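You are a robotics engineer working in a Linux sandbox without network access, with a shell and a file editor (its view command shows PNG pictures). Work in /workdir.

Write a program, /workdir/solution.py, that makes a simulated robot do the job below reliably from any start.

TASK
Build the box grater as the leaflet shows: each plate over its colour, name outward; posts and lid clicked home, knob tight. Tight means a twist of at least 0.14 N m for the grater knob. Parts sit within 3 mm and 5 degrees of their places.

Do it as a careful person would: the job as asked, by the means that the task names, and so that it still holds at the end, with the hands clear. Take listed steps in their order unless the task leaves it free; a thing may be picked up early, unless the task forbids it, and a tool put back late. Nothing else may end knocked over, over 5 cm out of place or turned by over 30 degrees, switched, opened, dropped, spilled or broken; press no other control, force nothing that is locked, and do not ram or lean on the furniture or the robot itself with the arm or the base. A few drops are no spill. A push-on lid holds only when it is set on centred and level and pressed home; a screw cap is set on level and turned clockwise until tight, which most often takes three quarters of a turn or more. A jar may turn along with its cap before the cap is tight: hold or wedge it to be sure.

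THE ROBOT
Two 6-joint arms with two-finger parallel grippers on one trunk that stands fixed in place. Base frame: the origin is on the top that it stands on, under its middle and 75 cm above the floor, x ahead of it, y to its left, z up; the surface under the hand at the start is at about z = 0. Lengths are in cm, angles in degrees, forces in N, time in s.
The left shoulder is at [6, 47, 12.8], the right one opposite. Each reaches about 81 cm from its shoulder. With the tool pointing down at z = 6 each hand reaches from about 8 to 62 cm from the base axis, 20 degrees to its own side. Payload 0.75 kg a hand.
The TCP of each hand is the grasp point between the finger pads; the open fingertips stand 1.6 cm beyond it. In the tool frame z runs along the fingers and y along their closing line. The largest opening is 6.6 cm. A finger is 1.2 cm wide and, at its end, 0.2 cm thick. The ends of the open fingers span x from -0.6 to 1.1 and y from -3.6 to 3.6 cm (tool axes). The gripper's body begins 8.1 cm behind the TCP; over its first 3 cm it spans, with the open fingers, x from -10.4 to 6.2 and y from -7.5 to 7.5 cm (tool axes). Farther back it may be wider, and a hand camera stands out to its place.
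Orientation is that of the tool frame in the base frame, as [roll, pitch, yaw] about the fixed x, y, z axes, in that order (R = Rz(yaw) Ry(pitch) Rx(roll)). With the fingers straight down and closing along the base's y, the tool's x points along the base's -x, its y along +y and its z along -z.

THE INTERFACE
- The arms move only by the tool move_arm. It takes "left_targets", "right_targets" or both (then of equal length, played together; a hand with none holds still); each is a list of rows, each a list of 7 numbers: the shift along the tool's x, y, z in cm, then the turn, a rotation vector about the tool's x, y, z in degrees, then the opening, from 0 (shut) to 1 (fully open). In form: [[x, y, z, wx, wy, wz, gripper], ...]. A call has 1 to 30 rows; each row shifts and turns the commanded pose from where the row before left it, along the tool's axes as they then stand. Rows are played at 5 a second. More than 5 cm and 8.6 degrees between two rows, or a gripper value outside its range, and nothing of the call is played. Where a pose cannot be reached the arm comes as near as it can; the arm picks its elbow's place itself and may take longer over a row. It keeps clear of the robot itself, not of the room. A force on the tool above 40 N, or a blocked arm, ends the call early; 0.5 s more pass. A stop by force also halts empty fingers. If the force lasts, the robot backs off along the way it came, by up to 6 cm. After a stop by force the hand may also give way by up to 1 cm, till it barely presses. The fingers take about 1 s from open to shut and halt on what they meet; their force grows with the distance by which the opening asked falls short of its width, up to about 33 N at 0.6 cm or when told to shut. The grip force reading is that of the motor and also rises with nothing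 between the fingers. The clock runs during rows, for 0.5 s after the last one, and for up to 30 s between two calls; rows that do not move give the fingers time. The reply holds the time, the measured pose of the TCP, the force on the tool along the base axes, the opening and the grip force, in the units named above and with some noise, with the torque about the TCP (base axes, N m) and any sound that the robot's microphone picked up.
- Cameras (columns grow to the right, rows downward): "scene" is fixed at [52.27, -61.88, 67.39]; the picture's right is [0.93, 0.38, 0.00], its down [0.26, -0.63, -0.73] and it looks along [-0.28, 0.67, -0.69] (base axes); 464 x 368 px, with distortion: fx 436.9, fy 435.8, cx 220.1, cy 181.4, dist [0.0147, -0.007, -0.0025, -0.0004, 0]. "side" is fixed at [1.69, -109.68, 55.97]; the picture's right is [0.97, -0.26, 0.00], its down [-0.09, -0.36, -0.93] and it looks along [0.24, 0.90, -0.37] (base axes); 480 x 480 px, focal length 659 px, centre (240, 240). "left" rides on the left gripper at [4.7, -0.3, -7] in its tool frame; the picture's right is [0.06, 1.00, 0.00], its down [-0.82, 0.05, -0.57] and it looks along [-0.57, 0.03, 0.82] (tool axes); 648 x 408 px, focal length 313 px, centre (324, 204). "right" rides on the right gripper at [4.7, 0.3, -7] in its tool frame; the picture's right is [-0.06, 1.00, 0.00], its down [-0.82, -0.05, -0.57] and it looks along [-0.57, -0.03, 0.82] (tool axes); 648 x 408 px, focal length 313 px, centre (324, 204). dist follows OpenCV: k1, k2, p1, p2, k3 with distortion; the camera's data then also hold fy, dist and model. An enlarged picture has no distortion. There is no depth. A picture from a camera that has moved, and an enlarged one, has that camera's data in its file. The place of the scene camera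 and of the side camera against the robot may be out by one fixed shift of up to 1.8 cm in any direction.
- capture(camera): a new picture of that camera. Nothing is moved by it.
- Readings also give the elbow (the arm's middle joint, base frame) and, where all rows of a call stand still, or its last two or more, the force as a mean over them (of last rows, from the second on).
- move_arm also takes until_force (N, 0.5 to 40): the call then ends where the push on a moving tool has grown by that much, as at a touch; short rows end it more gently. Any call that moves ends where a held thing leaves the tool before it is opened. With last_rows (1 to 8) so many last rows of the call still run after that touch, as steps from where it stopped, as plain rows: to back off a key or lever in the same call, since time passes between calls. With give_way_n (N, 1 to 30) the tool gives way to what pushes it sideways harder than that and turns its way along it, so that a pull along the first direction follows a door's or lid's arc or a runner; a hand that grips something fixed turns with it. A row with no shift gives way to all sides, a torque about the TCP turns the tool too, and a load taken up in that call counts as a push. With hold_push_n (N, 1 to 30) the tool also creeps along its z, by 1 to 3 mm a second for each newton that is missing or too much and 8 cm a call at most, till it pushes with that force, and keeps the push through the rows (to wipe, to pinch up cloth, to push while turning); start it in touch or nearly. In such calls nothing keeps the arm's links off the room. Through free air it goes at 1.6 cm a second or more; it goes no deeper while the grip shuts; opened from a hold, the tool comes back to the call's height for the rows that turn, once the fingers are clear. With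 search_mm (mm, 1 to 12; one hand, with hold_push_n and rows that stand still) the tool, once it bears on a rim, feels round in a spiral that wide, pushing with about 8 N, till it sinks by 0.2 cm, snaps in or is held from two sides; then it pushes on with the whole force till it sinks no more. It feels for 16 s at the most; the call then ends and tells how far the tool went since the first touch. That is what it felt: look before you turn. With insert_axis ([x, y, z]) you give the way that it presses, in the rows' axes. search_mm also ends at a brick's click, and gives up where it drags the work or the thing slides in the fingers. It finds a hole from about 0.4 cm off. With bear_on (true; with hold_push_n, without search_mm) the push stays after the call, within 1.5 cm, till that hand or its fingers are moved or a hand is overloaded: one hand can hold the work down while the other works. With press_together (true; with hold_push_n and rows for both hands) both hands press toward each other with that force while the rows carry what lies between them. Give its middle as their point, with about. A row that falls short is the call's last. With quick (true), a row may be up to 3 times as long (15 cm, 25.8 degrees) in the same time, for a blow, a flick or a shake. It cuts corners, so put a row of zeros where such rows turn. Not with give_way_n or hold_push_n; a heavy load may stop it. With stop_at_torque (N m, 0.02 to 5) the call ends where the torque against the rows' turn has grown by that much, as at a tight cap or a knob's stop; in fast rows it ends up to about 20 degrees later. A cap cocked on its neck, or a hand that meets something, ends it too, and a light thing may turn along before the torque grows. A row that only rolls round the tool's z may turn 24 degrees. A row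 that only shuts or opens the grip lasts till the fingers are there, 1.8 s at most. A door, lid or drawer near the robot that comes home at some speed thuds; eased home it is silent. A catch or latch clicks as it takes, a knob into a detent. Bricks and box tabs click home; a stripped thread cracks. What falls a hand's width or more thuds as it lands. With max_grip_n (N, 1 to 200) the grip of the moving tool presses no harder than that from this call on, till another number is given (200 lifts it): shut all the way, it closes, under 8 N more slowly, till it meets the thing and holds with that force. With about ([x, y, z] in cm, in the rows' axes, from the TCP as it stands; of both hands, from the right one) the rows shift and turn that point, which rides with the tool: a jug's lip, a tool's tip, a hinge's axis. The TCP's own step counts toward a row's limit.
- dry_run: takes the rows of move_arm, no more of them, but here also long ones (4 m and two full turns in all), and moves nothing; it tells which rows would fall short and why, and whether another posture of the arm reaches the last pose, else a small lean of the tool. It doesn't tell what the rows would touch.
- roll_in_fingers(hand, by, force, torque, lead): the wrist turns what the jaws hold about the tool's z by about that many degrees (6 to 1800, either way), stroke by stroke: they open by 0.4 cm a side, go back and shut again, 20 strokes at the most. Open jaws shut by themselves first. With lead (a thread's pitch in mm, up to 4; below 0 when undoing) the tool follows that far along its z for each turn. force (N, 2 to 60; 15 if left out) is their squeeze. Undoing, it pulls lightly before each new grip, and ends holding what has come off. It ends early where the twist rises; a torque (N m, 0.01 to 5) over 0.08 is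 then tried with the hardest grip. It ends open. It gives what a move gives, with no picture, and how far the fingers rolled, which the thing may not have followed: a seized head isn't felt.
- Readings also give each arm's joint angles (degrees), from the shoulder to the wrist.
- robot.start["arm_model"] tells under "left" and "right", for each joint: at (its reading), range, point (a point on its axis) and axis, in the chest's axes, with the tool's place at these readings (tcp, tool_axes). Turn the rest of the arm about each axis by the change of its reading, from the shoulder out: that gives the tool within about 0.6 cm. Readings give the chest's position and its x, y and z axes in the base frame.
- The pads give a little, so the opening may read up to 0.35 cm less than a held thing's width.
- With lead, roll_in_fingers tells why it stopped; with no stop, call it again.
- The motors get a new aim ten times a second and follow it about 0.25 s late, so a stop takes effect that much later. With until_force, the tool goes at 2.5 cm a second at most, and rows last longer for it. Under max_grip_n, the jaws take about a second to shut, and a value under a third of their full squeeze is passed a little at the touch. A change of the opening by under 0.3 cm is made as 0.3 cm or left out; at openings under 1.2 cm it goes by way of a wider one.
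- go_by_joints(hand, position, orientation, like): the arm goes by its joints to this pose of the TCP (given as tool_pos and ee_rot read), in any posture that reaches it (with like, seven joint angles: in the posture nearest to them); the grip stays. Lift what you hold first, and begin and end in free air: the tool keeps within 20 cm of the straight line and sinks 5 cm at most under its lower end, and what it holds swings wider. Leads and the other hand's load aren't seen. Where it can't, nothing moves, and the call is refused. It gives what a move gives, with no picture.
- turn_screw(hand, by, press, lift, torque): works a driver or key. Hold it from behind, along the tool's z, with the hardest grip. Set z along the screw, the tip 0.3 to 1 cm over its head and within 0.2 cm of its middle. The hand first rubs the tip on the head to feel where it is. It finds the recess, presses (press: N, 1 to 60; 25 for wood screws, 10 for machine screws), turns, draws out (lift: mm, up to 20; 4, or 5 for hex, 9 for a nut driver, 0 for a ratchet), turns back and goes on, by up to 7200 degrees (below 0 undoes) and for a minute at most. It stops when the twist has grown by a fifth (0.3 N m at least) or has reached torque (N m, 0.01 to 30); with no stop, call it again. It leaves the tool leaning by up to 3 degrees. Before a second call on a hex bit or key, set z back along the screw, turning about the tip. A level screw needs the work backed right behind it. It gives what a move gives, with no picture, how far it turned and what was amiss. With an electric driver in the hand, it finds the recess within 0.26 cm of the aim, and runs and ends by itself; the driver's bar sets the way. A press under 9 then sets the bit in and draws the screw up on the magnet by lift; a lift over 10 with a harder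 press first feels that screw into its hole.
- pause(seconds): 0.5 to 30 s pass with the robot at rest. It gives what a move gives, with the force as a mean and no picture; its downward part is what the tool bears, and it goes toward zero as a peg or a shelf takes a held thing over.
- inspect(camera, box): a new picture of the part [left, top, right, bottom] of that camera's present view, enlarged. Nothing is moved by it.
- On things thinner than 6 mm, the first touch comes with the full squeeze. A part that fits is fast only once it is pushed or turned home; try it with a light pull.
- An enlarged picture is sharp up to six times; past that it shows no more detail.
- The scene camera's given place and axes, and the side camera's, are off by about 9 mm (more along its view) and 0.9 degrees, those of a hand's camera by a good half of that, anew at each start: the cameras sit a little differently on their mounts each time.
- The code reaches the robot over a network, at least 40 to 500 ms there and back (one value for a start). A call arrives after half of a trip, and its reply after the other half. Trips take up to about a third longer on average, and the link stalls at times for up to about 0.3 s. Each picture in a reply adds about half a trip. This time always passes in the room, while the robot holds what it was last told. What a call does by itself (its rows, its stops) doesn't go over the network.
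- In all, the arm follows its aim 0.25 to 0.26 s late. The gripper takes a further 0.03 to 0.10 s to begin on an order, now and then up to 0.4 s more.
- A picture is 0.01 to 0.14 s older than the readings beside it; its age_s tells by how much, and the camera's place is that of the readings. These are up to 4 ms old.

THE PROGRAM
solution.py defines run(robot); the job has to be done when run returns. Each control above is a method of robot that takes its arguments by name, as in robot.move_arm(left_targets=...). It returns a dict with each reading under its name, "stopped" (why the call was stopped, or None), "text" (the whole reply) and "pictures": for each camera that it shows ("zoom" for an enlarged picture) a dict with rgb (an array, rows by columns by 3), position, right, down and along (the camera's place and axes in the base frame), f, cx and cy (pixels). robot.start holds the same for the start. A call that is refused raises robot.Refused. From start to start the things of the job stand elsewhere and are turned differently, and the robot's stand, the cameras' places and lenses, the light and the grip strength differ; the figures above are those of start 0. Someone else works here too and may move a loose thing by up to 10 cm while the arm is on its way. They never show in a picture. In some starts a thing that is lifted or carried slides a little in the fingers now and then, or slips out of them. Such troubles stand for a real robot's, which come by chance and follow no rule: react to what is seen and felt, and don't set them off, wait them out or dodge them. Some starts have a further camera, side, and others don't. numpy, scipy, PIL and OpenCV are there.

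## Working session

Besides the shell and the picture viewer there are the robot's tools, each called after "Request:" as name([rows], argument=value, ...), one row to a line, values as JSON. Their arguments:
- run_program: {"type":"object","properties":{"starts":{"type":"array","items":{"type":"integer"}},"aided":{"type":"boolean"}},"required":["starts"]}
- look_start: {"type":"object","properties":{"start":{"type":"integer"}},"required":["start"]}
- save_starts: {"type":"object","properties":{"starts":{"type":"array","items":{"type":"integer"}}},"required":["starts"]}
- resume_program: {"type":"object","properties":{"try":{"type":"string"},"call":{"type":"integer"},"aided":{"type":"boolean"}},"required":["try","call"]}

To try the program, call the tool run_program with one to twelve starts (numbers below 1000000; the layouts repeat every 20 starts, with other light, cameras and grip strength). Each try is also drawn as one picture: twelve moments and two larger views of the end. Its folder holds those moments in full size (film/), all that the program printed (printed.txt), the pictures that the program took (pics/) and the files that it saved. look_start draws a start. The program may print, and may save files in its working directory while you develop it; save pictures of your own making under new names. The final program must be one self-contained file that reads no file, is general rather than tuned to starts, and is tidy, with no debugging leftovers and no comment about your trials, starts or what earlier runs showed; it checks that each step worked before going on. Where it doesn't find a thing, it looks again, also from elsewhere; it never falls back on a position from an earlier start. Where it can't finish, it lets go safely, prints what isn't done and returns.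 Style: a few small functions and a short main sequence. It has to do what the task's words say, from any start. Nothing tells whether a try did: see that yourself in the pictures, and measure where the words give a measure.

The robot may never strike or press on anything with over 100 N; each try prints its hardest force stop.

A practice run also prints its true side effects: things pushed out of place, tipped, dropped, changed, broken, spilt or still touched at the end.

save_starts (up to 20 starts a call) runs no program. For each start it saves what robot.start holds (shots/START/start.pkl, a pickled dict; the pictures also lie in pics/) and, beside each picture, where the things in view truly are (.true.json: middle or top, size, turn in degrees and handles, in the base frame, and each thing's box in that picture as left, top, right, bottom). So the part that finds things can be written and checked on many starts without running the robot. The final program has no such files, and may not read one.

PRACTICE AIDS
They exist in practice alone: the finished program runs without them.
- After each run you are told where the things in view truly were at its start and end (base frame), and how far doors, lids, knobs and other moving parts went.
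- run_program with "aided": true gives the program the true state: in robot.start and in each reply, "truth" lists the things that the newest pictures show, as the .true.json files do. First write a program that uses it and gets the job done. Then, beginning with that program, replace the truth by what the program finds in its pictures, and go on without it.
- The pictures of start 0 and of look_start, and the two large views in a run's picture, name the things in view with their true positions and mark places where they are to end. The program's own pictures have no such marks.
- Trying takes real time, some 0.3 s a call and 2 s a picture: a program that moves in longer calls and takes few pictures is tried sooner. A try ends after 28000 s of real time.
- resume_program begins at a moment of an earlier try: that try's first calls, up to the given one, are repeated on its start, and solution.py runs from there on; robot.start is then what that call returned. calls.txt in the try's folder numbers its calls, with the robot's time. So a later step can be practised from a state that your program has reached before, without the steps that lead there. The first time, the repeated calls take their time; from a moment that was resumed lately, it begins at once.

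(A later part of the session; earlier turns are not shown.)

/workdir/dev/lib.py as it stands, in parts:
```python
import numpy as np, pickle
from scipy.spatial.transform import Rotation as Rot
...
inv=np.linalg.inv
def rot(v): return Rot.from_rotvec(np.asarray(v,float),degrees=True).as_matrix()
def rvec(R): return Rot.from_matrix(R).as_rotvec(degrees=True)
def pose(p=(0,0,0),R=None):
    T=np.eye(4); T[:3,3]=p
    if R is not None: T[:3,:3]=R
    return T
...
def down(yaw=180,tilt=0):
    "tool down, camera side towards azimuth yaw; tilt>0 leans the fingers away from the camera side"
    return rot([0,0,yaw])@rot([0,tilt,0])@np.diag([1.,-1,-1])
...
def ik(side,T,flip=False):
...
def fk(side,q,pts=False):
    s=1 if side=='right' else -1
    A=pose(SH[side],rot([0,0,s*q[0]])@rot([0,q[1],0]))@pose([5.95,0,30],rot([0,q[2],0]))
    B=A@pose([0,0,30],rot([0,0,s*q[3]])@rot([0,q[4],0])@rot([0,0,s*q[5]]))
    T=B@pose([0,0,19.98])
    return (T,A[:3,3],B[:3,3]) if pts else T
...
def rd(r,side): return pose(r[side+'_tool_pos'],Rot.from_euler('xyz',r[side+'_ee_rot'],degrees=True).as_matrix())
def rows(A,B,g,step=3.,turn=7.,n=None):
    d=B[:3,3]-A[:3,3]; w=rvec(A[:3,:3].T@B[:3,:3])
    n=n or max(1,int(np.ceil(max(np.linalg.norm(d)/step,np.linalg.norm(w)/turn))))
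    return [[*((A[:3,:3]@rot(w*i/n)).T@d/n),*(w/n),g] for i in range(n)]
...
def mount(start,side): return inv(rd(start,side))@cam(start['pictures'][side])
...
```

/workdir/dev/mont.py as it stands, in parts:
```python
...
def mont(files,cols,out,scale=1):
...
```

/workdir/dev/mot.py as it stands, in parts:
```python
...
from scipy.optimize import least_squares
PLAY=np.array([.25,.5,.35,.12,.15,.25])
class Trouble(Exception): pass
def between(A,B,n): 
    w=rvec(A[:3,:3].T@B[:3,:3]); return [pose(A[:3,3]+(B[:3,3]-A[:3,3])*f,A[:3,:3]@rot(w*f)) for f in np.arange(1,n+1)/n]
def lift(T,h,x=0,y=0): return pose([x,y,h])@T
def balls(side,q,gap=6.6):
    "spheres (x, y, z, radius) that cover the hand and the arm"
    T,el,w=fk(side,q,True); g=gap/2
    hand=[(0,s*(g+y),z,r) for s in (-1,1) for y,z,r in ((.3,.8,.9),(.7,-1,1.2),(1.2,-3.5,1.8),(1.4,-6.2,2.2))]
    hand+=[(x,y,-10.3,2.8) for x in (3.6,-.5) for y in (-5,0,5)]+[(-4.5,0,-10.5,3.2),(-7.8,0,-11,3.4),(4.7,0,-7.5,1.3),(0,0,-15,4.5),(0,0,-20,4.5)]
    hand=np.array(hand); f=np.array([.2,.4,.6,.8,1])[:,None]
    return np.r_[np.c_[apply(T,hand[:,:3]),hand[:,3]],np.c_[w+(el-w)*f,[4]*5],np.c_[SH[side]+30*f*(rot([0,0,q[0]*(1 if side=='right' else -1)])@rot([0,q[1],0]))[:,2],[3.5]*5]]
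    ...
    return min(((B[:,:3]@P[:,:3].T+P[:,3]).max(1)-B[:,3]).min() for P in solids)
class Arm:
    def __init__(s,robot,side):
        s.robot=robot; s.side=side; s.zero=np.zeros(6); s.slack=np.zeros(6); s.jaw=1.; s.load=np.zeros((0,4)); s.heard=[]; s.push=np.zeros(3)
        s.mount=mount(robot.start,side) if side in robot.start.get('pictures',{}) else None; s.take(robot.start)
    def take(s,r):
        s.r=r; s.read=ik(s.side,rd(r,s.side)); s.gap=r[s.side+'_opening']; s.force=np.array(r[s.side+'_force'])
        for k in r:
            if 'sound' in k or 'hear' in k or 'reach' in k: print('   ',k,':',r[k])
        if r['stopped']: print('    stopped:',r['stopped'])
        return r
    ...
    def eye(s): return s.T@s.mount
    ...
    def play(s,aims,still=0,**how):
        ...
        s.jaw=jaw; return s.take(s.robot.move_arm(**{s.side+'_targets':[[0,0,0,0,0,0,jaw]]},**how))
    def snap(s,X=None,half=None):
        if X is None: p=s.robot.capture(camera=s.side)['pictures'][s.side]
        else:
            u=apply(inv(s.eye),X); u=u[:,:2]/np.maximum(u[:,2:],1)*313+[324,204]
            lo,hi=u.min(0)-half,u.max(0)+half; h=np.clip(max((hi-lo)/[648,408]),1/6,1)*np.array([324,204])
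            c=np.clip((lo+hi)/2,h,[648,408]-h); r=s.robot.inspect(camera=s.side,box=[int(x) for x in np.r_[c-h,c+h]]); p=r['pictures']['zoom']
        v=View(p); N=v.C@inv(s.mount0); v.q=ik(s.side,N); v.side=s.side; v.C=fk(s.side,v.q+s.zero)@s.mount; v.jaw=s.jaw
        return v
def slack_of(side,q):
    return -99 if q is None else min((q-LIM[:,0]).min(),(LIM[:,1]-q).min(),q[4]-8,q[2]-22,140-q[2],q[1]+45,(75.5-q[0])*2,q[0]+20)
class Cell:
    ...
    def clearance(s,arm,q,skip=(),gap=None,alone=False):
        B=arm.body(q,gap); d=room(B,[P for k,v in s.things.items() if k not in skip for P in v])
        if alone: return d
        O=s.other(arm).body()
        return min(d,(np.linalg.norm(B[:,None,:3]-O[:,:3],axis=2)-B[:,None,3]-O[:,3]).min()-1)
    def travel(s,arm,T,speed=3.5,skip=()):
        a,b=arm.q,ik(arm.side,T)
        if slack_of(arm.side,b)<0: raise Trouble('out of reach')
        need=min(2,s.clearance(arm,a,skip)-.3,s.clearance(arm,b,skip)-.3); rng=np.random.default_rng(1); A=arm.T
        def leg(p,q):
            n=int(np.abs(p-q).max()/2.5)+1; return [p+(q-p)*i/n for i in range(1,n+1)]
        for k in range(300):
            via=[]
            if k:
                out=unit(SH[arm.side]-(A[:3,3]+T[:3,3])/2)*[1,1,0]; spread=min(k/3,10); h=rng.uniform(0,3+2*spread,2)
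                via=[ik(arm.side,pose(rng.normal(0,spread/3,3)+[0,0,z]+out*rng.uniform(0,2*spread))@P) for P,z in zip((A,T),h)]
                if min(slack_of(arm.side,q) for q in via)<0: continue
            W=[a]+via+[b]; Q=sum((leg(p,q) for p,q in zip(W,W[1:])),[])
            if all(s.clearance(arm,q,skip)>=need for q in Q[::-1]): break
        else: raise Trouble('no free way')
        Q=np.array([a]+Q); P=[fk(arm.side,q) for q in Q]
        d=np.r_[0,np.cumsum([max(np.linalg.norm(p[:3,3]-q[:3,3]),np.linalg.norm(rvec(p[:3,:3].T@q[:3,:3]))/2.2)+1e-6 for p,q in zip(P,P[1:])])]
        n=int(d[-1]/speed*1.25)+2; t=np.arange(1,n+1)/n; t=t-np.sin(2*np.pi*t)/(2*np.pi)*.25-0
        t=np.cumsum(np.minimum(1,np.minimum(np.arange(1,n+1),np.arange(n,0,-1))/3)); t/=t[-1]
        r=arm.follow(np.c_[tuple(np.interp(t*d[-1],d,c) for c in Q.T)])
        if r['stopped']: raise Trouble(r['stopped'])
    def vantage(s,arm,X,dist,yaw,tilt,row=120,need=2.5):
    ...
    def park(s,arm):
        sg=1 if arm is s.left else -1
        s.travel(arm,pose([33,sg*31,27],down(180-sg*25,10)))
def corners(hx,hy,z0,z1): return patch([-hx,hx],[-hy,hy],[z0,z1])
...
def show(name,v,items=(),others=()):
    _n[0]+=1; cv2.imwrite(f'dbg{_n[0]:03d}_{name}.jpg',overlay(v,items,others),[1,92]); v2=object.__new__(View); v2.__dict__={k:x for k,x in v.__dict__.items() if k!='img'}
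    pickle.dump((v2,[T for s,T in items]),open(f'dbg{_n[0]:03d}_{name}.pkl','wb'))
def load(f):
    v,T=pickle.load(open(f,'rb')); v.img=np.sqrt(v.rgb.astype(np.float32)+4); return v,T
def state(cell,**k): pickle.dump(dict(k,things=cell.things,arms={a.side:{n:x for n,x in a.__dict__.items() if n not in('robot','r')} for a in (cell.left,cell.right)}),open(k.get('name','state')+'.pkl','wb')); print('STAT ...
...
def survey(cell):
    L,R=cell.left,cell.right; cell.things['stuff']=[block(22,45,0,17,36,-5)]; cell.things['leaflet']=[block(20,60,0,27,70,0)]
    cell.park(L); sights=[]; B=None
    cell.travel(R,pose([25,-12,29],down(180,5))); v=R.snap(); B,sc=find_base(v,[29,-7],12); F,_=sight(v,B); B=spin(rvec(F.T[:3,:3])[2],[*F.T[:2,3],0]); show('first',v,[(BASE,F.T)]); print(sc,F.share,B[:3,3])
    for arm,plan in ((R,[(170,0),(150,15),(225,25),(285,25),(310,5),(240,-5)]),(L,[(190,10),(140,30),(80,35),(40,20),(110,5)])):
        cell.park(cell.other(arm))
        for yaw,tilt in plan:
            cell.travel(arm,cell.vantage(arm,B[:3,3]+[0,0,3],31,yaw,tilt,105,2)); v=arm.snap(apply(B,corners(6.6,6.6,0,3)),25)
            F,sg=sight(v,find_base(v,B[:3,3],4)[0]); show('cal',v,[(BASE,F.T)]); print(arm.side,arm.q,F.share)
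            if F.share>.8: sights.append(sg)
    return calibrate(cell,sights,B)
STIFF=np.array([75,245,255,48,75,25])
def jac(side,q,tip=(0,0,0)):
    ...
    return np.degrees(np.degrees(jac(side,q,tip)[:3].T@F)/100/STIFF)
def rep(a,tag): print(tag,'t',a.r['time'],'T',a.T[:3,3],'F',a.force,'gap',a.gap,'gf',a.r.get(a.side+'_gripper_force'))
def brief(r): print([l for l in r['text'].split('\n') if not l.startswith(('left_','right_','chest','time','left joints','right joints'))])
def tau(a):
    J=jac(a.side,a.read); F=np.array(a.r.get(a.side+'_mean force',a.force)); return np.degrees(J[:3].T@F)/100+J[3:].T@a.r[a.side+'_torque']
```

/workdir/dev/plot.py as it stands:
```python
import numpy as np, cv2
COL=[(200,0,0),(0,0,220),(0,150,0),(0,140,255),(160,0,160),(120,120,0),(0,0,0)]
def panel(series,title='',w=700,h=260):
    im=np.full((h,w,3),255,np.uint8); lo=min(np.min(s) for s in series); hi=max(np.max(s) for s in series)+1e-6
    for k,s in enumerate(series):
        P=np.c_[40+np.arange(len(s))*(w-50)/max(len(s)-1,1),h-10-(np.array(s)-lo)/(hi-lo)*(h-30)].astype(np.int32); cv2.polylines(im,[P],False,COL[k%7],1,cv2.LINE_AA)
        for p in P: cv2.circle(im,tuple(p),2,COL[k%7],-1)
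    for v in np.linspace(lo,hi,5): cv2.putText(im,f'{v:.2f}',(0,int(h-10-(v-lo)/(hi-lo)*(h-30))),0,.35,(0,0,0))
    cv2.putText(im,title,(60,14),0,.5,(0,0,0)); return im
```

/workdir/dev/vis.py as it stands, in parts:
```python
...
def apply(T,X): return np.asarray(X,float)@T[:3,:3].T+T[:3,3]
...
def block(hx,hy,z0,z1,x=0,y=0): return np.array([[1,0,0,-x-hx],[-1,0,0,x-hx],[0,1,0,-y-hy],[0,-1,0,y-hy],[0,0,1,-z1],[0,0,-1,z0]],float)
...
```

Request:
resume_program(try="011_start1", call=58)

```text
start 1: the program ran to its end; ended at 255 s after 86 calls; force stops 0; side effects: gr post0 is still touched; picture: runs/017_start1/film.png
truly, at the start (base frame, cm): grater base middle [31.0, -12.0, 1.5], turned -90.0 degrees; coarse grating plate middle [38.5, -30.5, 7.3], turned -92.0 degrees; medium grating plate middle [26.5, -30.0, 7.3], turned -92.0 degrees; fine grating plate middle [44.5, -30.8, 7.3], turned -92.0 degrees; zest grating plate middle [32.5, -30.3, 7.3], turned -92.0 degrees; grooved post middle [43.0, 17.1, 8.8], turned -90.0 degrees; grooved post middle [43.0, 12.1, 8.8], turned -90.0 degrees; grooved post middle [43.0, 7.1, 8.8], turned -90.0 degrees; grooved post middle [43.0, 2.1, 8.8], turned -90.0 degrees; grater lid middle [31.3, 15.0, 3.0], turned -171.0 degrees; grater knob middle [43.7, 29.5, 1.9], turned -2.0 degrees; grater frame board middle [34.5, 9.6, 1.4], turned -90.0 degrees; grater plate board middle [35.6, -34.4, 1.4], turned -92.0 degrees; grater leaflet middle [61.6, -14.1, 13.3], turned -89.0 degrees; checked towel middle [64.1, 35.4, 1.9], its own corners [[60.2, 45.6, 0.1], [54.9, 36.1, 0.1], [71.9, 30.1, 1.0], [72.2, 33.5, 0.1]], 22% lying open
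truly, at the end (base frame, cm): grater base middle [31.0, -12.0, 1.5], turned -90.0 degrees; coarse grating plate middle [38.5, -30.5, 7.3], turned -92.0 degrees; medium grating plate middle [26.5, -30.0, 7.3], turned -92.0 degrees; fine grating plate middle [44.5, -30.8, 7.3], turned -92.0 degrees; zest grating plate middle [32.5, -30.3, 7.3], turned -92.0 degrees; grooved post middle [26.7, -16.5, 14.9], turned -90.0 degrees; grooved post middle [43.0, 12.1, 8.8], turned -90.0 degrees; grooved post middle [43.0, 7.1, 8.8], turned -90.0 degrees; grooved post middle [43.0, 2.1, 8.8], turned -90.0 degrees; grater lid middle [31.3, 15.0, 3.0], turned -171.0 degrees; grater knob middle [43.7, 29.5, 1.9], turned -2.0 degrees; grater plate board middle [35.6, -34.4, 1.4], turned -92.0 degrees; grater frame board middle [34.5, 9.6, 1.4], turned -90.0 degrees; grater leaflet middle [61.6, -14.1, 13.3], turned -89.0 degrees
[]
[26.53, -16.68, 14.3] 227.2
```

```bash
cd /workdir; python3 - <<'E'
import sys; sys.path.insert(0,'/workdir/dev')
from plot import *; from mont import mont; from mot import *
L=np.load('runs/017_start1/log.npy')
R=np.array([fk('left',q) for q in L[:,:6]]); 
K=np.radians([75,245,255,48,75,25]); 
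ims=[panel((R[:,:3,3]-R[0,:3,3]).T,'xyz',1400,260),panel((L[:,:6]-L[0,:6]).T,'q',1400,260),panel((-L[:,6:9]/K[:3]).T,'slack',1400,260)]
mont(ims,1,'dev/m1.png')
E
```

```text
(no output)
```

View /workdir/dev/m1.png

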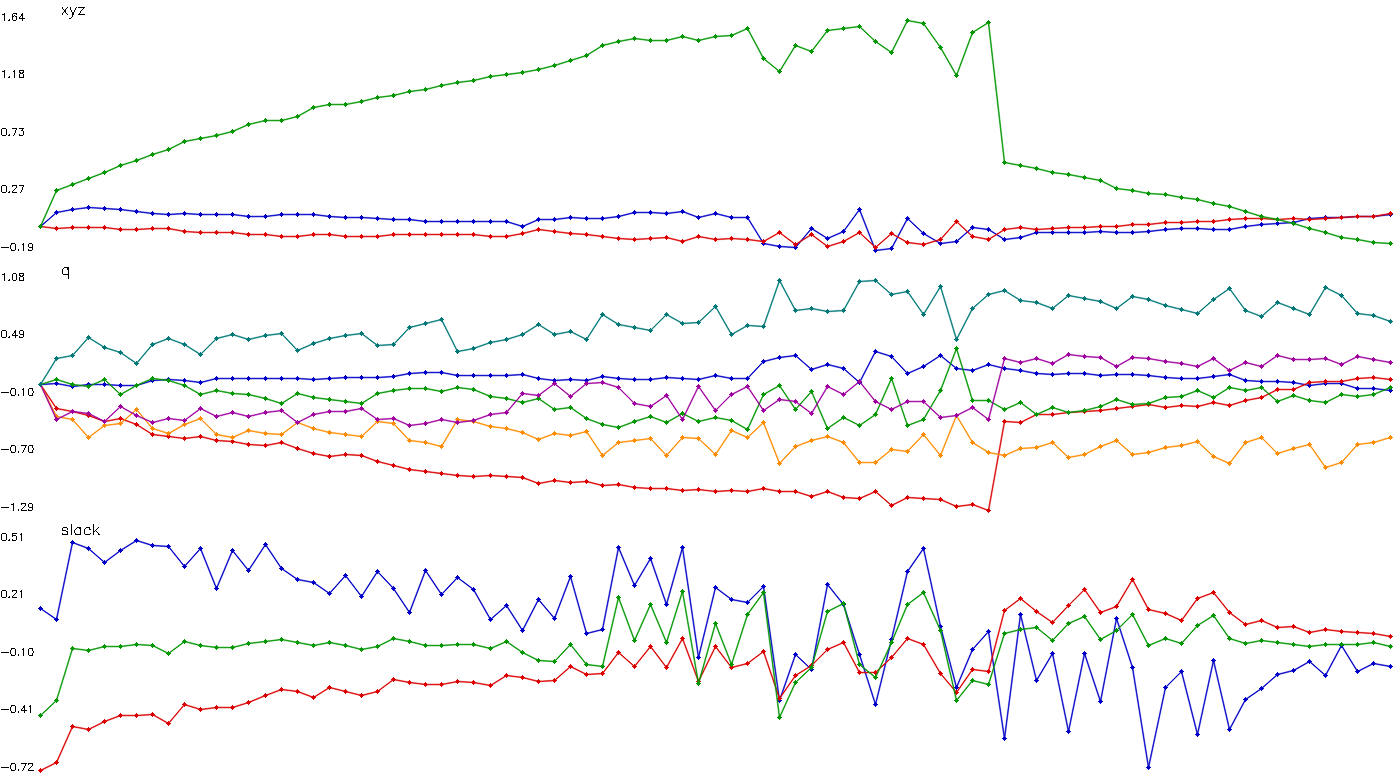

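```bash
cd /workdir; cat > solution.py <<'E'
import sys; sys.path.insert(0,'/workdir/dev')
from mot import *
def run(robot):
    cell=Cell(robot); cell.things['stuff']=[block(22,45,0,17,36,-5)]; cell.things['leaflet']=[block(20,60,0,27,70,0)]
    log={}; rng=np.random.default_rng(int(robot.start['left_tool_pos'][1]*100))
    for a in (cell.left,cell.right): cell.park(a)
    for a in (cell.left,cell.right):
        sg=1 if a is cell.left else -1; out=log[a.side]=[]
        p,o=a.r[a.side+'_tool_pos'],a.r[a.side+'_ee_rot']; cmd=ik(a.side,rd(a.r,a.side)); a.take(robot.go_by_joints(hand=a.side,position=p,orientation=o))
        def go(q,n=1):
            nonlocal cmd
            d=q-cmd; a.slack=cmd-a.read; n=max(n,int(abs(d).max()/3)+1); a.play([cmd+d*(i+1)/n for i in range(n)]); cmd=q; out.append(np.r_[cmd,a.read,d,n,a.r['time']])
        for k in range(7):
            while 1:
                T=pose([rng.uniform(20,40),sg*rng.uniform(-12,32),rng.uniform(23,32)],down(180-sg*rng.uniform(0,110),rng.uniform(0,55))); q=ik(a.side,T)
                if slack_of(a.side,q)>6 and min(cell.clearance(a,cmd+(q-cmd)*f) for f in np.linspace(.05,1,20))>2.5: break
            go(q)
            for i in range(4): go(q+rng.choice([-1,1],6)*[2,1.5,2,2,2,2]*(i%2==0)*1.5,rng.choice([2,6]))
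        cell.park(a) if 0 else go(ik(a.side,pose([33,sg*31,30],down(180-sg*25,10))))
    pickle.dump(log,open('log.pkl','wb'))
E
```

```text
(no output)
```

Request:
run_program(starts=[0,2,3])

```text
start 0: the program ran to its end; ended at 175 s after 81 calls; force stops 0; side effects: none; picture: runs/018_start0/film.png
truly, at the start (base frame, cm): grater base middle [31.0, -12.0, 1.5], turned -90.0 degrees; coarse grating plate middle [37.2, -29.6, 7.3], turned -90.0 degrees; medium grating plate middle [25.2, -29.6, 7.3], turned -90.0 degrees; fine grating plate middle [43.2, -29.6, 7.3], turned -90.0 degrees; zest grating plate middle [31.2, -29.6, 7.3], turned -90.0 degrees; grooved post middle [43.6, 16.3, 8.8], turned -89.0 degrees; grooved post middle [43.7, 11.3, 8.8], turned -89.0 degrees; grooved post middle [43.8, 6.3, 8.8], turned -89.0 degrees; grooved post middle [43.9, 1.3, 8.8], turned -89.0 degrees; grater lid middle [31.6, 9.8, 3.0], turned -3.0 degrees; grater knob middle [35.6, 26.7, 1.9], turned 64.0 degrees; grater frame board middle [35.2, 8.6, 1.4], turned -89.0 degrees; grater plate board middle [34.5, -33.6, 1.4], turned -90.0 degrees; grater leaflet middle [61.0, -13.1, 13.3], turned -91.0 degrees
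truly, at the end (base frame, cm): grater base middle [31.0, -12.0, 1.5], turned -90.0 degrees; coarse grating plate middle [37.2, -29.6, 7.3], turned -90.0 degrees; medium grating plate middle [25.2, -29.6, 7.3], turned -90.0 degrees; fine grating plate middle [43.2, -29.6, 7.3], turned -90.0 degrees; zest grating plate middle [31.2, -29.6, 7.3], turned -90.0 degrees; grooved post middle [43.6, 16.3, 8.8], turned -89.0 degrees; grooved post middle [43.7, 11.3, 8.8], turned -89.0 degrees; grooved post middle [43.8, 6.3, 8.8], turned -89.0 degrees; grooved post middle [43.9, 1.3, 8.8], turned -89.0 degrees; grater lid middle [31.6, 9.8, 3.0], turned -3.0 degrees; grater knob middle [35.6, 26.7, 1.9], turned 64.0 degrees; grater plate board middle [34.5, -33.6, 1.4], turned -90.0 degrees; grater frame board middle [35.2, 8.6, 1.4], turned -89.0 degrees; grater leaflet middle [61.0, -13.1, 13.3], turned -91.0 degrees; checked towel middle [64.1, 35.4, 1.9], its own corners [[60.2, 45.6, 0.1], [54.8, 36.1, 0.1], [71.9, 30.1, 1.0], [72.2, 33.5, 0.1]], 22% lying open

start 2: the program ran to its end; ended at 153 s after 78 calls; force stops 0; side effects: none; picture: runs/018_start2/film.png
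truly, at the start (base frame, cm): grater base middle [26.0, -7.0, 1.5], turned -90.0 degrees; coarse grating plate middle [32.6, -26.5, 7.3], turned -87.0 degrees; medium grating plate middle [20.6, -27.2, 7.3], turned -87.0 degrees; fine grating plate middle [38.5, -26.2, 7.3], turned -87.0 degrees; zest grating plate middle [26.6, -26.8, 7.3], turned -87.0 degrees; grooved post middle [38.0, 22.1, 8.8], turned -90.0 degrees; grooved post middle [38.0, 17.1, 8.8], turned -90.0 degrees; grooved post middle [38.0, 12.1, 8.8], turned -90.0 degrees; grooved post middle [38.0, 7.1, 8.8], turned -90.0 degrees; grater lid middle [24.5, 10.6, 3.0], turned -90.0 degrees; grater knob middle [11.6, 32.8, 1.9], turned -150.0 degrees; grater frame board middle [29.5, 14.6, 1.4], turned -90.0 degrees; grater plate board middle [30.1, -30.6, 1.4], turned -87.0 degrees; grater leaflet middle [56.5, -4.1, 13.3], turned -89.0 degrees; checked towel middle [59.1, 40.4, 1.9], its own corners [[55.2, 50.6, 0.1], [49.8, 41.1, 0.1], [66.9, 35.1, 1.0], [67.2, 38.5, 0.1]], 22% lying open
truly, at the end (base frame, cm): grater base middle [26.0, -7.0, 1.5], turned -90.0 degrees; coarse grating plate middle [32.6, -26.5, 7.3], turned -87.0 degrees; medium grating plate middle [20.6, -27.2, 7.3], turned -87.0 degrees; fine grating plate middle [38.5, -26.2, 7.3], turned -87.0 degrees; zest grating plate middle [26.6, -26.8, 7.3], turned -87.0 degrees; grooved post middle [38.0, 22.1, 8.8], turned -90.0 degrees; grooved post middle [38.0, 17.1, 8.8], turned -90.0 degrees; grooved post middle [38.0, 12.1, 8.8], turned -90.0 degrees; grooved post middle [38.0, 7.1, 8.8], turned -90.0 degrees; grater lid middle [24.5, 10.6, 3.0], turned -90.0 degrees; grater knob middle [11.6, 32.8, 1.9], turned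 -150.0 degrees; grater plate board middle [30.1, -30.6, 1.4], turned -87.0 degrees; grater frame board middle [29.5, 14.6, 1.4], turned -90.0 degrees; checked towel middle [59.1, 40.4, 1.9], its own corners [[55.2, 50.6, 0.1], [49.8, 41.1, 0.1], [66.9, 35.1, 1.0], [67.2, 38.5, 0.1]], 22% lying open; grater leaflet middle [56.5, -4.1, 13.3], turned -89.0 degrees

start 3: the program ran to its end; ended at 160 s after 78 calls; force stops 0; side effects: none; picture: runs/018_start3/film.png
truly, at the start (base frame, cm): grater base middle [31.0, -7.0, 1.5], turned -90.0 degrees; coarse grating plate middle [39.7, -25.8, 7.3], turned -90.0 degrees; medium grating plate middle [27.7, -25.8, 7.3], turned -90.0 degrees; fine grating plate middle [45.7, -25.9, 7.3], turned -90.0 degrees; zest grating plate middle [33.7, -25.8, 7.3], turned -90.0 degrees; grooved post middle [43.0, 22.1, 8.8], turned -90.0 degrees; grooved post middle [43.0, 17.1, 8.8], turned -90.0 degrees; grooved post middle [43.0, 12.1, 8.8], turned -90.0 degrees; grooved post middle [43.0, 7.1, 8.8], turned -90.0 degrees; grater lid middle [29.5, 10.6, 3.0], turned -90.0 degrees; grater knob middle [42.9, 33.5, 1.9], turned 43.0 degrees; grater frame board middle [34.5, 14.6, 1.4], turned -90.0 degrees; grater plate board middle [36.9, -29.8, 1.4], turned -90.0 degrees; grater leaflet middle [61.6, -9.2, 13.3], turned -89.0 degrees
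truly, at the end (base frame, cm): grater base middle [31.0, -7.0, 1.5], turned -90.0 degrees; coarse grating plate middle [39.7, -25.8, 7.3], turned -90.0 degrees; medium grating plate middle [27.7, -25.8, 7.3], turned -90.0 degrees; fine grating plate middle [45.7, -25.9, 7.3], turned -90.0 degrees; zest grating plate middle [33.7, -25.8, 7.3], turned -90.0 degrees; grooved post middle [43.0, 22.1, 8.8], turned -90.0 degrees; grooved post middle [43.0, 17.1, 8.8], turned -90.0 degrees; grooved post middle [43.0, 12.1, 8.8], turned -90.0 degrees; grooved post middle [43.0, 7.1, 8.8], turned -90.0 degrees; grater lid middle [29.5, 10.6, 3.0], turned -90.0 degrees; grater knob middle [42.9, 33.5, 1.9], turned 43.0 degrees; grater plate board middle [36.9, -29.8, 1.4], turned -90.0 degrees; grater frame board middle [34.5, 14.6, 1.4], turned -90.0 degrees; grater leaflet middle [61.6, -9.2, 13.3], turned -89.0 degrees; checked towel middle [64.1, 40.4, 1.9], its own corners [[60.2, 50.6, 0.1], [54.9, 41.1, 0.1], [71.9, 35.1, 1.0], [72.2, 38.5, 0.1]], 22% lying open
```

```bash
cd /workdir; cat > dev/t7.py <<'E'
import sys; sys.path.insert(0,'/workdir/dev')
from mot import *
def grav(side,q):
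    # torque per unit mass (cm) of points: elbow, wrist, hand point
    def hs(q):
        T,el,w=fk(side,q,True); return np.array([el[2],w[2],T[2,2]*10,T[2,0]*10])
    return np.array([(hs(q+d)-hs(q))*100*57.3 for d in np.eye(6)*.01])
for st in (0,2,3):
  log=pickle.load(open(f'/workdir/runs/018_start{st}/log.pkl','rb'))
  for side in log:
    L=np.array(log[side]); e=L[:,:6]-L[:,6:12]; d=L[:,12:18]; G=np.array([grav(side,q) for q in L[:,6:12]]); n=L[:,18]
    print(st,side)
    for j in range(6):
        m=abs(d[:,j])>1.5; s=np.sign(d[m,j]); cols=[np.ones(m.sum()),s,d[m,j]/n[m]]+[G[m,j,k]/100 for k in {0:[],1:[0,1,2],2:[1,2],3:[2,3],4:[2,3],5:[3]}[j]]
        A=np.array(cols).T; x=np.linalg.lstsq(A,e[m,j],rcond=None)[0]; print('  J',j+1,x,'res',np.std(A@x-e[m,j]).round(3))
E
python3 dev/t7.py
```

```text
0 left
  J 1 [ 0.01  0.29 -0.06] res 0.143
  J 2 [  4.83   0.61   0.07 -13.55  17.79   0.48] res 0.202
  J 3 [ 8.06  0.34  0.16 29.01  1.64] res 0.249
  J 4 [ 0.04  0.1   0.06  3.08 -1.61] res 0.133
  J 5 [ 0.02  0.03  0.08  2.62 -0.41] res 0.202
  J 6 [-0.04  0.2   0.11 10.02] res 0.197
0 right
  J 1 [-0.06  0.37 -0.04] res 0.17
  J 2 [  8.12   0.45   0.29 -25.04  28.9    3.93] res 0.219
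  J 3 [ -9.93   0.29   0.24 -31.46  -2.66] res 0.334
  J 4 [ 0.01  0.08  0.08  3.59 -2.  ] res 0.151
  J 5 [-0.03  0.02  0.2   6.52  0.51] res 0.23
  J 6 [-0.12  0.26  0.08  2.37] res 0.189
2 left
  J 1 [-0.02  0.39 -0.06] res 0.125
  J 2 [-3.3   0.59  0.   13.09 -9.59  2.22] res 0.129
  J 3 [ 8.66  0.16  0.21 31.42  1.13] res 0.177
  J 4 [ 0.08  0.13  0.06  1.39 -2.06] res 0.158
  J 5 [ 0.15  0.06  0.07  1.96 -4.13] res 0.216
  J 6 [ -0.07   0.39   0.01 -10.5 ] res 0.211
2 right
  J 1 [-0.03  0.29  0.02] res 0.162
  J 2 [ 0.71  0.45  0.08 -1.6   4.77  0.48] res 0.148
  J 3 [ 3.53  0.28  0.16 13.26  1.27] res 0.162
  J 4 [-0.04  0.13  0.09  4.98 -1.52] res 0.158
  J 5 [ 0.04  0.25 -0.06  3.58 -0.59] res 0.176
  J 6 [  0.06   0.24   0.03 -14.22] res 0.211
3 left
  J 1 [ 0.03  0.36 -0.06] res 0.121
  J 2 [-1.35  0.41  0.11  5.46 -2.92 -0.22] res 0.167
  J 3 [-0.4   0.49  0.06  1.09  4.94] res 0.232
  J 4 [ 0.    0.11  0.06  5.24 -1.22] res 0.135
  J 5 [-0.04  0.07  0.06  2.23  1.67] res 0.155
  J 6 [ 0.02  0.26  0.06 -2.42] res 0.17
3 right
  J 1 [-0.03  0.35  0.  ] res 0.226
  J 2 [ -4.85   0.43   0.05  17.65 -14.55   0.51] res 0.22
  J 3 [ 6.98  0.39  0.08 26.12 -1.62] res 0.243
  J 4 [-0.02  0.1   0.07  3.98 -0.89] res 0.239
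  J 5 [-0.13  0.05  0.1   4.31  1.67] res 0.208
  J 6 [ 0.07  0.29  0.04 -0.55] res 0.297
```

```bash
cd /workdir; cat >> dev/t7.py <<'E'
from plot import *; from mont import mont
D=[]
for st in (0,2,3):
  log=pickle.load(open(f'/workdir/runs/018_start{st}/log.pkl','rb'))
  for side in log:
    L=np.array(log[side]); D.append((L[:,:6]-L[:,6:12],L[:,12:18],np.array([grav(side,q) for q in L[:,6:12]]),L[:,18],np.array([jac(side,q) for q in L[:,6:12]])))
e,d,G,n,J=map(np.concatenate,zip(*D)); m=(abs(d)>1.5).all(1); res=np.zeros_like(e)
for j in range(6):
    s=np.sign(d[:,j]); cols=[s,d[:,j]/n]+[G[:,j,k]/100 for k in {0:[],1:[0,1,2],2:[1,2],3:[2,3],4:[2,3],5:[3]}[j]]
    A=np.array(cols).T; x=np.linalg.lstsq(A[m],e[m,j],rcond=None)[0]; res[:,j]=e[:,j]-A@x; print('ALL J',j+1,x,res[m,j].std().round(3))
c=np.einsum('nij,nj->ni',J,res)[m]; print(np.corrcoef(res[m].T)); print(c.std(0))
mont([panel(res[m,:3].T,'q',1400,260),panel(c[:,:3].T,'xyz',1400,260),panel(c[:,3:].T,'rot',1400,260)],1,'/workdir/dev/m1.png')
E
python3 dev/t7.py | tail -13
```

```text
ALL J 1 [ 0.34 -0.03] 0.171
ALL J 2 [0.52 0.06 1.43 1.78 1.63] 0.229
ALL J 3 [0.33 0.14 2.   0.9 ] 0.292
ALL J 4 [ 0.11  0.06  4.26 -1.38] 0.172
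ALL J 5 [ 0.1   0.05  3.65 -0.2 ] 0.225
ALL J 6 [ 0.28  0.05 -6.25] 0.234
[[ 1.    0.02 -0.12 -0.58  0.06  0.65]
 [ 0.02  1.   -0.68 -0.02  0.3  -0.  ]
 [-0.12 -0.68  1.    0.08 -0.69 -0.1 ]
 [-0.58 -0.02  0.08  1.   -0.08 -0.62]
 [ 0.06  0.3  -0.69 -0.08  1.    0.12]
 [ 0.65 -0.   -0.1  -0.62  0.12  1.  ]]
[0.09 0.09 0.12 0.16 0.15 0.15]
```

View /workdir/dev/m1.png

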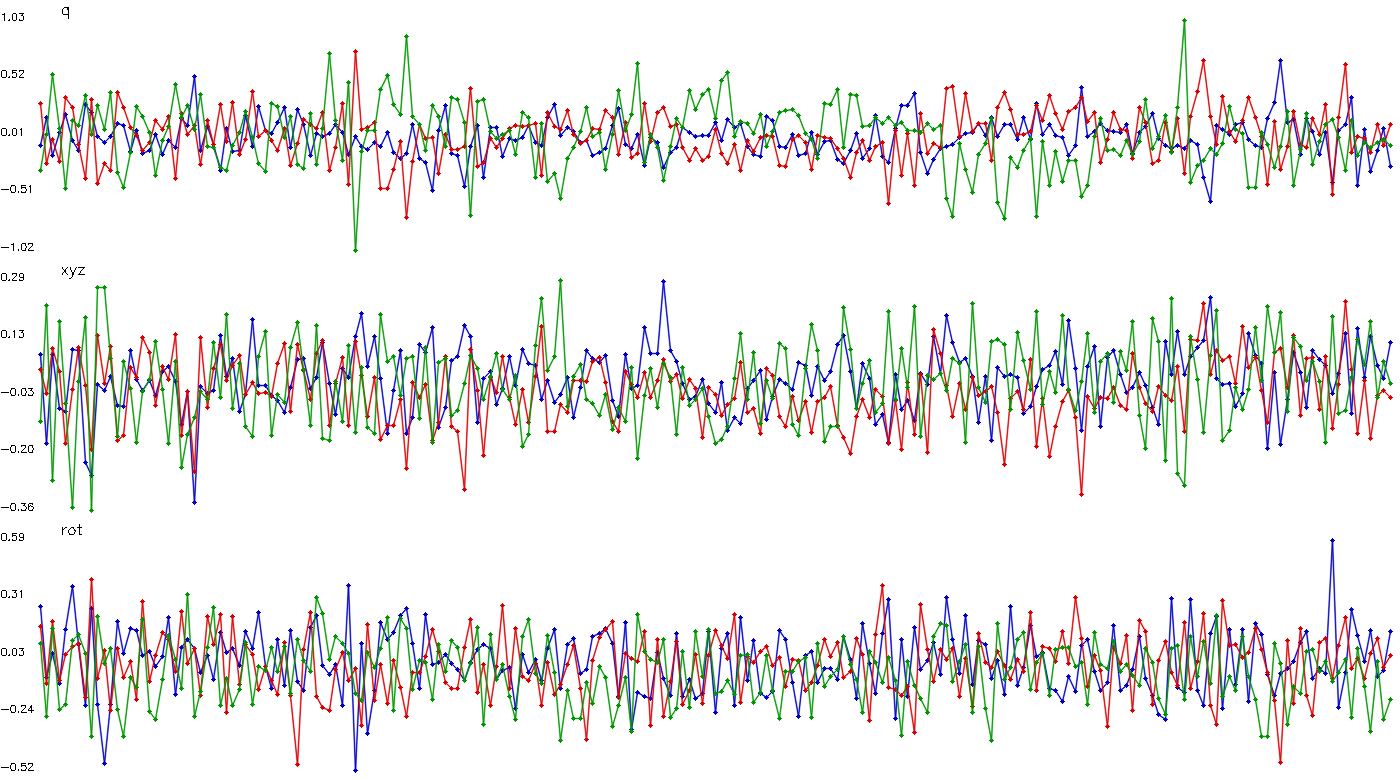

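```bash
cd /workdir; cat >> dev/t7.py <<'E'
dc=np.einsum('nij,nj->ni',J,d)[m]; nn=n[m][:,None]
up=dc[:,:3]/np.linalg.norm(dc[:,:3],axis=1)[:,None]; ur=dc[:,3:]/np.linalg.norm(dc[:,3:],axis=1)[:,None]
print('along pos',(c[:,:3]*up).sum(1).mean(),(c[:,:3]*up).sum(1).std(),'along rot',(c[:,3:]*ur).sum(1).mean(),(c[:,3:]*ur).sum(1).std())
print(np.percentile(np.linalg.norm(c[:,:3],axis=1),[10,25,50,75,90,99]),np.percentile(np.linalg.norm(c[:,3:],axis=1),[10,25,50,75,90,99]))
for k in (2,6): z=n[m]==k; print(k,z.sum(),c[z].std(0))
# joint fit in Cartesian metric
def design(i):
    s=np.sign(d[i]); g=G[i]/100; A=np.zeros((6,24)); A[:,:6]=np.diag(s); A[:,6:12]=np.diag(d[i]/n[i])
    A[1,12:15]=g[1,:3]; A[2,15:17]=g[2,1:3]; A[3,17:19]=g[3,2:]; A[4,19:21]=g[4,2:]; A[1,21]=s[1]*(-g[1,1]-.45); A[2,22]=s[2]*(-g[2,1]-.28)
    return A
I=np.where(m)[0]; W=np.diag([10,10,10,6,6,6.]); A=np.concatenate([W@J[i]@design(i) for i in I]); b=np.concatenate([W@J[i]@e[i] for i in I])
x=np.linalg.lstsq(A,b,rcond=None)[0]; print(x); r=(b-A@x).reshape(-1,6)@inv(W); print(r.std(0))
k=np.repeat(np.arange(6),36)[m]
for a in range(6):
    z=np.repeat(k==a,6); dx=np.linalg.lstsq(A[z][:,:6],(b-A@x)[z],rcond=None)[0]; print(a,x[:6]+dx,((b-A@x)[z]-A[z][:,:6]@dx).reshape(-1,6).std(0)@inv(W))
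E
python3 dev/t7.py | tail -13
```

```text
[0.09 0.09 0.12 0.16 0.15 0.15]
along pos -0.00697915207070533 0.09837255162584072 along rot 0.008746171849800448 0.15871295835910096
[0.08 0.11 0.15 0.2  0.28 0.36] [0.14 0.18 0.25 0.31 0.38 0.54]
2 85 [0.1  0.1  0.12 0.14 0.16 0.16]
6 83 [0.08 0.09 0.12 0.16 0.15 0.14]
[ 0.36  0.7   0.42  0.11  0.09  0.3  -0.06  0.01  0.04  0.05  0.04  0.03  1.1   1.89  1.62  2.01  0.99  4.79 -0.77  3.05 -0.46  1.43  1.57  0.  ]
[0.08 0.09 0.08 0.12 0.13 0.15]
0 [0.27 0.71 0.36 0.09 0.11 0.28] [0.07 0.08 0.09 0.1  0.12 0.15]
1 [0.35 0.7  0.45 0.11 0.09 0.34] [0.09 0.11 0.08 0.12 0.12 0.13]
2 [0.38 0.69 0.4  0.1  0.09 0.33] [0.07 0.06 0.07 0.11 0.14 0.15]
3 [0.38 0.71 0.4  0.15 0.11 0.22] [0.07 0.06 0.07 0.13 0.1  0.1 ]
4 [0.35 0.68 0.47 0.09 0.08 0.31] [0.08 0.08 0.06 0.12 0.11 0.12]
5 [0.42 0.72 0.43 0.11 0.1  0.3 ] [0.09 0.09 0.07 0.12 0.14 0.14]
```

```bash
cd /workdir; cat >> dev/t7.py <<'E'
def model(x):
    K=np.array([1.3,4.28,x[0],x[1],x[2],.44]); sag=(G/100)@x[3:7]/K
    return sag+np.sign(d)*(x[7:13]+x[13]*abs(sag))+d/n[:,None]*x[14]
f=lambda x:(np.einsum('nij,nj->ni',J,e-model(x))[m]@W).ravel()
r=least_squares(f,[4.3,1,1.4,4.6,8.3,4.8,-.8,.36,.2,.2,.1,.1,.3,.4,0]); print(r.x,r.fun.reshape(-1,6).std(0)@inv(W))
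E
python3 dev/t7.py | tail -1
```

```text
[ 4.06  1.09  1.86  4.87  8.03  5.22 -0.63  0.28  0.19  0.18  0.08  0.07  0.33  0.46  0.01] [0.09 0.09 0.08 0.13 0.13 0.15]
```

```bash
cd /workdir; python3 - <<'E'
s=open('dev/mot.py').read()
a=s.index('class Arm:'); b=s.index('    def snap(')
new='''STIFF=np.array([1.3,4.28,4.06,1.09,1.6,.44]); DRAG=np.array([.3,.19,.18,.08,.07,.31])
def slope(f,q): return np.array([f(q+d)-f(q-d) for d in np.eye(6)*.05])*10*.573
def yielding(side,q,F,tip):
    "how far the motors' aims must lie beyond the joints to bear the arm and push with F"
    def work(q):
        T,el,w=fk(side,q,True); return 4.87*el[2]+8.03*w[2]+52.2*T[2,2]-6.3*T[2,0]+apply(T,tip)@F
    return slope(work,q)/STIFF
class Arm:
    def __init__(s,robot,side):
        s.robot=robot; s.side=side; s.zero=np.zeros(6); s.bias=np.zeros(6); s.jaw=1.; s.load=np.zeros((0,4)); s.push=np.zeros(3)
        s.mount=mount(robot.start,side); s.take(robot.start); s.aim=s.read; s.lost=True
    def take(s,r):
        s.r=r; s.read=ik(s.side,rd(r,s.side)); s.gap=r[s.side+'_opening']; s.force=np.array(r[s.side+'_force'])
        x=[l for l in r['text'].split('\\n') if not l.startswith(('left_','right_','chest','time','left joints','right joints'))]
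        if x and r['time']: print('   !',x)
        return r
    @property
    def q(s): return s.read+s.zero
    @property
    def T(s): return fk(s.side,s.q)
    @property
    def eye(s): return s.T@s.mount
    def body(s,q=None,gap=None):
        q=s.q if q is None else q
        return np.r_[balls(s.side,q,6.6*s.jaw if gap is None and s.jaw>.3 else gap or max(s.gap,.1)),np.c_[apply(fk(s.side,q),s.load[:,:3]),s.load[:,3]]]
    def sync(s):
        s.aim=s.read+yielding(s.side,s.read,np.zeros(3),np.zeros(3))+s.bias; T=fk(s.side,s.aim); s.lost=False
        s.take(s.robot.go_by_joints(hand=s.side,position=T[:3,3].tolist(),orientation=Rot.from_matrix(T[:3,:3]).as_euler('xyz',degrees=True).tolist()))
    def play(s,aims,**how):
        "aims: joint angles for the motors, one set a row"
        P=[fk(s.side,u) for u in [s.aim]+list(aims)]; R=[]
        for A,B in zip(P,P[1:]): R+=rows(A,B,s.jaw,4.8,8.4)
        R=np.round(R,5).tolist()
        for i in range(0,len(R),30):
            r=s.take(s.robot.move_arm(**{s.side+'_targets':R[i:i+30]},**how))
            if r['stopped']: s.aim=s.read; s.lost=True; return r
        s.aim=aims[-1]
        return r
    def follow(s,Q,F=None,tip=(0,0,0),rest=True,learn=.25,**how):
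        at=s.q; aims=[]; way=np.zeros(6)
        for k,q in enumerate(Q):
            way=np.sign(q-at)*(abs(q-at)>.04); at=np.where(way,q,at); sag=yielding(s.side,q,np.zeros(3) if F is None else F[k],tip)
            calm=q-s.zero+s.bias+sag; aims.append(calm+way*(DRAG+.46*abs(sag)))
        r=s.play(aims+[aims[-1]]*2+[calm]*rest,**how); s.push=np.zeros(3) if F is None else F[-1]
        if F is None and not r['stopped']: s.bias=s.bias+learn*np.clip(Q[-1]-s.q,-.5,.5)*abs(way)
        return r
    def guide(s,steps,tip=(0,0,0),**how):
        "steps: (pose, force at the tip, rows); the motors lead the joints so that the tool pushes with that force"
        Q=[]; F=[s.push]; A=s.T
        for T,f,n in steps:
            Q+=[ik(s.side,P@pose(-np.array(tip))) for P in between(A@pose(tip),T@pose(tip),n)]; F+=list(np.linspace(F[-1],f,n+1)[1:]); A=T
        if any(q is None for q in Q): raise Trouble('out of reach')
        return s.follow(Q,F[1:],tip,**how)
    def line(s,T,step=1.5,**how):
        A=s.T; n=int(max(np.linalg.norm(T[:3,3]-A[:3,3])/step,np.linalg.norm(rvec(A[:3,:3].T@T[:3,:3]))/step/3))+1
        Q=[ik(s.side,P) for P in between(A,T,n)]
        if any(q is None for q in Q): raise Trouble('out of reach')
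        return s.follow(Q,**how)
    def settle(s,T,tip=(0,0,0),tol=.12,tries=8,weigh=(1,1,1)):
        E=[]
        for i in range(tries):
            s.line(T); e=(apply(T,tip)-apply(s.T,tip))*weigh; E.append(np.linalg.norm(e))
            if E[-1]<tol: break
        print('    settle',np.array(E),e)
    def grip(s,jaw,**how):
        s.jaw=jaw; return s.take(s.robot.move_arm(**{s.side+'_targets':[[0,0,0,0,0,0,jaw]]},**how))
'''
s=s[:a]+new+s[b:]
s=s.replace("        a,b=arm.q,ik(arm.side,T)\n","        if arm.lost: arm.sync()\n        a,b=arm.q,ik(arm.side,T)\n")
a=s.index('STIFF=np.array([75'); b=s.index('def rep(')
s=s[:a]+s[b:]; s=s[:s.index('def tau(')]
s=s.replace("PLAY=np.array([.25,.5,.35,.12,.15,.25])\n","")
open('dev/mot.py','w').write(s)
s=open('dev/lib.py').read()
s=s.replace("import numpy as np, pickle","import numpy as np, pickle, cv2").replace("def rot(v): return Rot.from_rotvec(np.asarray(v,float),degrees=True).as_matrix()","def rot(v): return cv2.Rodrigues(np.radians(np.asarray(v,float)))[0]")
open('dev/lib.py','w').write(s)
E
cat > solution.py <<'E'
import sys; sys.path.insert(0,'/workdir/dev')
from mot import *
def run(robot):
    cell=Cell(robot); B=survey(cell); L,R=cell.left,cell.right
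    del cell.things['stuff']
    cell.things['plates']=[block(11,5,0,14,35.5,-30.4)]; cell.things['base']=[block(6.6,6.6,0,3,31,-12)]
    cell.things['posts']=[block(1,8.5,0,16.8,43,9.6)]; cell.things['lid']=[block(7,7,0,5.1,31.3,15)]; cell.things['knob']=[block(2.4,2.4,0,3.9,43.7,29.5)]
    state(cell,B=B,name='s1')
    G=pose([42.95,16.95,6.3],down(90,50)); L.jaw=.7
    cell.travel(L,lift(G,2,0,6)); print(L.T[:3,3]-lift(G,2,0,6)[:3,3])
    L.settle(G); L.grip(0); H=inv(L.T)@pose([42.95,16.95,.8])
    L.line(lift(G,4),step=.6); rep(L,'up'); L.line(lift(G,4,0,5)); L.line(lift(G,10,-8,5))
    S=B@pose([-4.5,-4.5,3]); A=lift(S,1)@inv(H)
    cell.travel(L,lift(A,3)); print(L.T[:3,3]-lift(A,3)[:3,3])
    for i in range(5): L.settle(lift(A,1),H[:3,3]); L.settle(A,H[:3,3])
    print(L.bias,R.bias)
    cell.travel(R,cell.vantage(R,S[:3,3],22,200,25,105,1.5)); v=R.snap(apply(S,corners(3,3,-1,4)),10); show('obs',v)
    state(cell,B=B,H=H,name='s2')
E
```

```text
(no output)
```

Request:
run_program(starts=[1])

```text
start 1: the program crashed; ended at 38 s after 19 calls; force stops 0; side effects: none; picture: runs/019_start1/film.png
truly, at the start (base frame, cm): grater base middle [31.0, -12.0, 1.5], turned -90.0 degrees; coarse grating plate middle [38.5, -30.5, 7.3], turned -92.0 degrees; medium grating plate middle [26.5, -30.0, 7.3], turned -92.0 degrees; fine grating plate middle [44.5, -30.8, 7.3], turned -92.0 degrees; zest grating plate middle [32.5, -30.3, 7.3], turned -92.0 degrees; grooved post middle [43.0, 17.1, 8.8], turned -90.0 degrees; grooved post middle [43.0, 12.1, 8.8], turned -90.0 degrees; grooved post middle [43.0, 7.1, 8.8], turned -90.0 degrees; grooved post middle [43.0, 2.1, 8.8], turned -90.0 degrees; grater lid middle [31.3, 15.0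, 3.0], turned -171.0 degrees; grater knob middle [43.7, 29.5, 1.9], turned -2.0 degrees; grater frame board middle [34.5, 9.6, 1.4], turned -90.0 degrees; grater plate board middle [35.6, -34.4, 1.4], turned -92.0 degrees; grater leaflet middle [61.6, -14.1, 13.3], turned -89.0 degrees; checked towel middle [64.1, 35.4, 1.9], its own corners [[60.2, 45.6, 0.1], [54.9, 36.1, 0.1], [71.9, 30.1, 1.0], [72.2, 33.5, 0.1]], 22% lying open
truly, at the end (base frame, cm): grater base middle [31.0, -12.0, 1.5], turned -90.0 degrees; coarse grating plate middle [38.5, -30.5, 7.3], turned -92.0 degrees; medium grating plate middle [26.5, -30.0, 7.3], turned -92.0 degrees; fine grating plate middle [44.5, -30.8, 7.3], turned -92.0 degrees; zest grating plate middle [32.5, -30.3, 7.3], turned -92.0 degrees; grooved post middle [43.0, 17.1, 8.8], turned -90.0 degrees; grooved post middle [43.0, 12.1, 8.8], turned -90.0 degrees; grooved post middle [43.0, 7.1, 8.8], turned -90.0 degrees; grooved post middle [43.0, 2.1, 8.8], turned -90.0 degrees; grater lid middle [31.3, 15.0, 3.0], turned -171.0 degrees; grater knob middle [43.7, 29.5, 1.9], turned -2.0 degrees; grater plate board middle [35.6, -34.4, 1.4], turned -92.0 degrees; grater frame board middle [34.5, 9.6, 1.4], turned -90.0 degrees; grater leaflet middle [61.6, -14.1, 13.3], turned -89.0 degrees; checked towel middle [64.1, 35.4, 1.9], its own corners [[60.2, 45.6, 0.1], [54.9, 36.1, 0.1], [71.9, 30.1, 1.0], [72.2, 33.5, 0.1]], 22% lying open
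0.7958085505167644 1.0 [ 31.37 -12.21   0.  ]
right [59.67 12.06 69.19  0.02 98.97 69.57] 1.0
right [ 72.13  16.47  72.31 -14.84  94.61 101.32] 1.0
right [ 63.91 -26.85 121.54  -8.91  61.78  21.84] 1.0
right [ 23.25  -4.43 100.93  25.17  80.42 -85.28] 0.9659090909090909
right [ 42.8   11.62  70.57   5.14  97.54 -86.71] 0.9787234042553191
right [ 54.28  13.29  66.33  -0.53 105.45  -5.84] 0.9880952380952381
Traceback (most recent call last):
  File "solution.py", line 4, in run
    cell=Cell(robot); B=survey(cell); L,R=cell.left,cell.right
                        ~~~~~~^^^^^^
  File "/workdir/dev/mot.py", line 173, in survey
    cell.travel(arm,cell.vantage(arm,B[:3,3]+[0,0,3],31,yaw,tilt,105,2)); v=arm.snap(apply(B,corners(6.6,6.6,0,3)),25)
                    ~~~~~~~~~~~~^^^^^^^^^^^^^^^^^^^^^^^^^^^^^^^^^^^^^^^
  File "/workdir/dev/mot.py", line 132, in vantage
    if best is None: raise Trouble('no place to look from')
                     ^^^^^^^^^^^^^^^^^^^^^^^^^^^^^^^^^^^^^^
mot.Trouble: no place to look from
```

```bash
cd /workdir; python3 - <<'E'
s=open('dev/mot.py').read()
s=s.replace("            cell.travel(arm,cell.vantage(arm,B[:3,3]+[0,0,3],31,yaw,tilt,105,2)); v=arm.snap","            try: cell.travel(arm,cell.vantage(arm,B[:3,3]+[0,0,3],31,yaw,tilt,105,2))\n            except Trouble as e: print(e); continue\n            v=arm.snap")
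s=s.replace("[(190,10),(140,30),(80,35),(40,20),(110,5)]","[(150,15),(110,40),(75,45),(40,20),(95,5)]")
s=s.replace("; print(arm.side,arm.q,F.share)","")
open('dev/mot.py','w').write(s)
E
```

```text
(no output)
```

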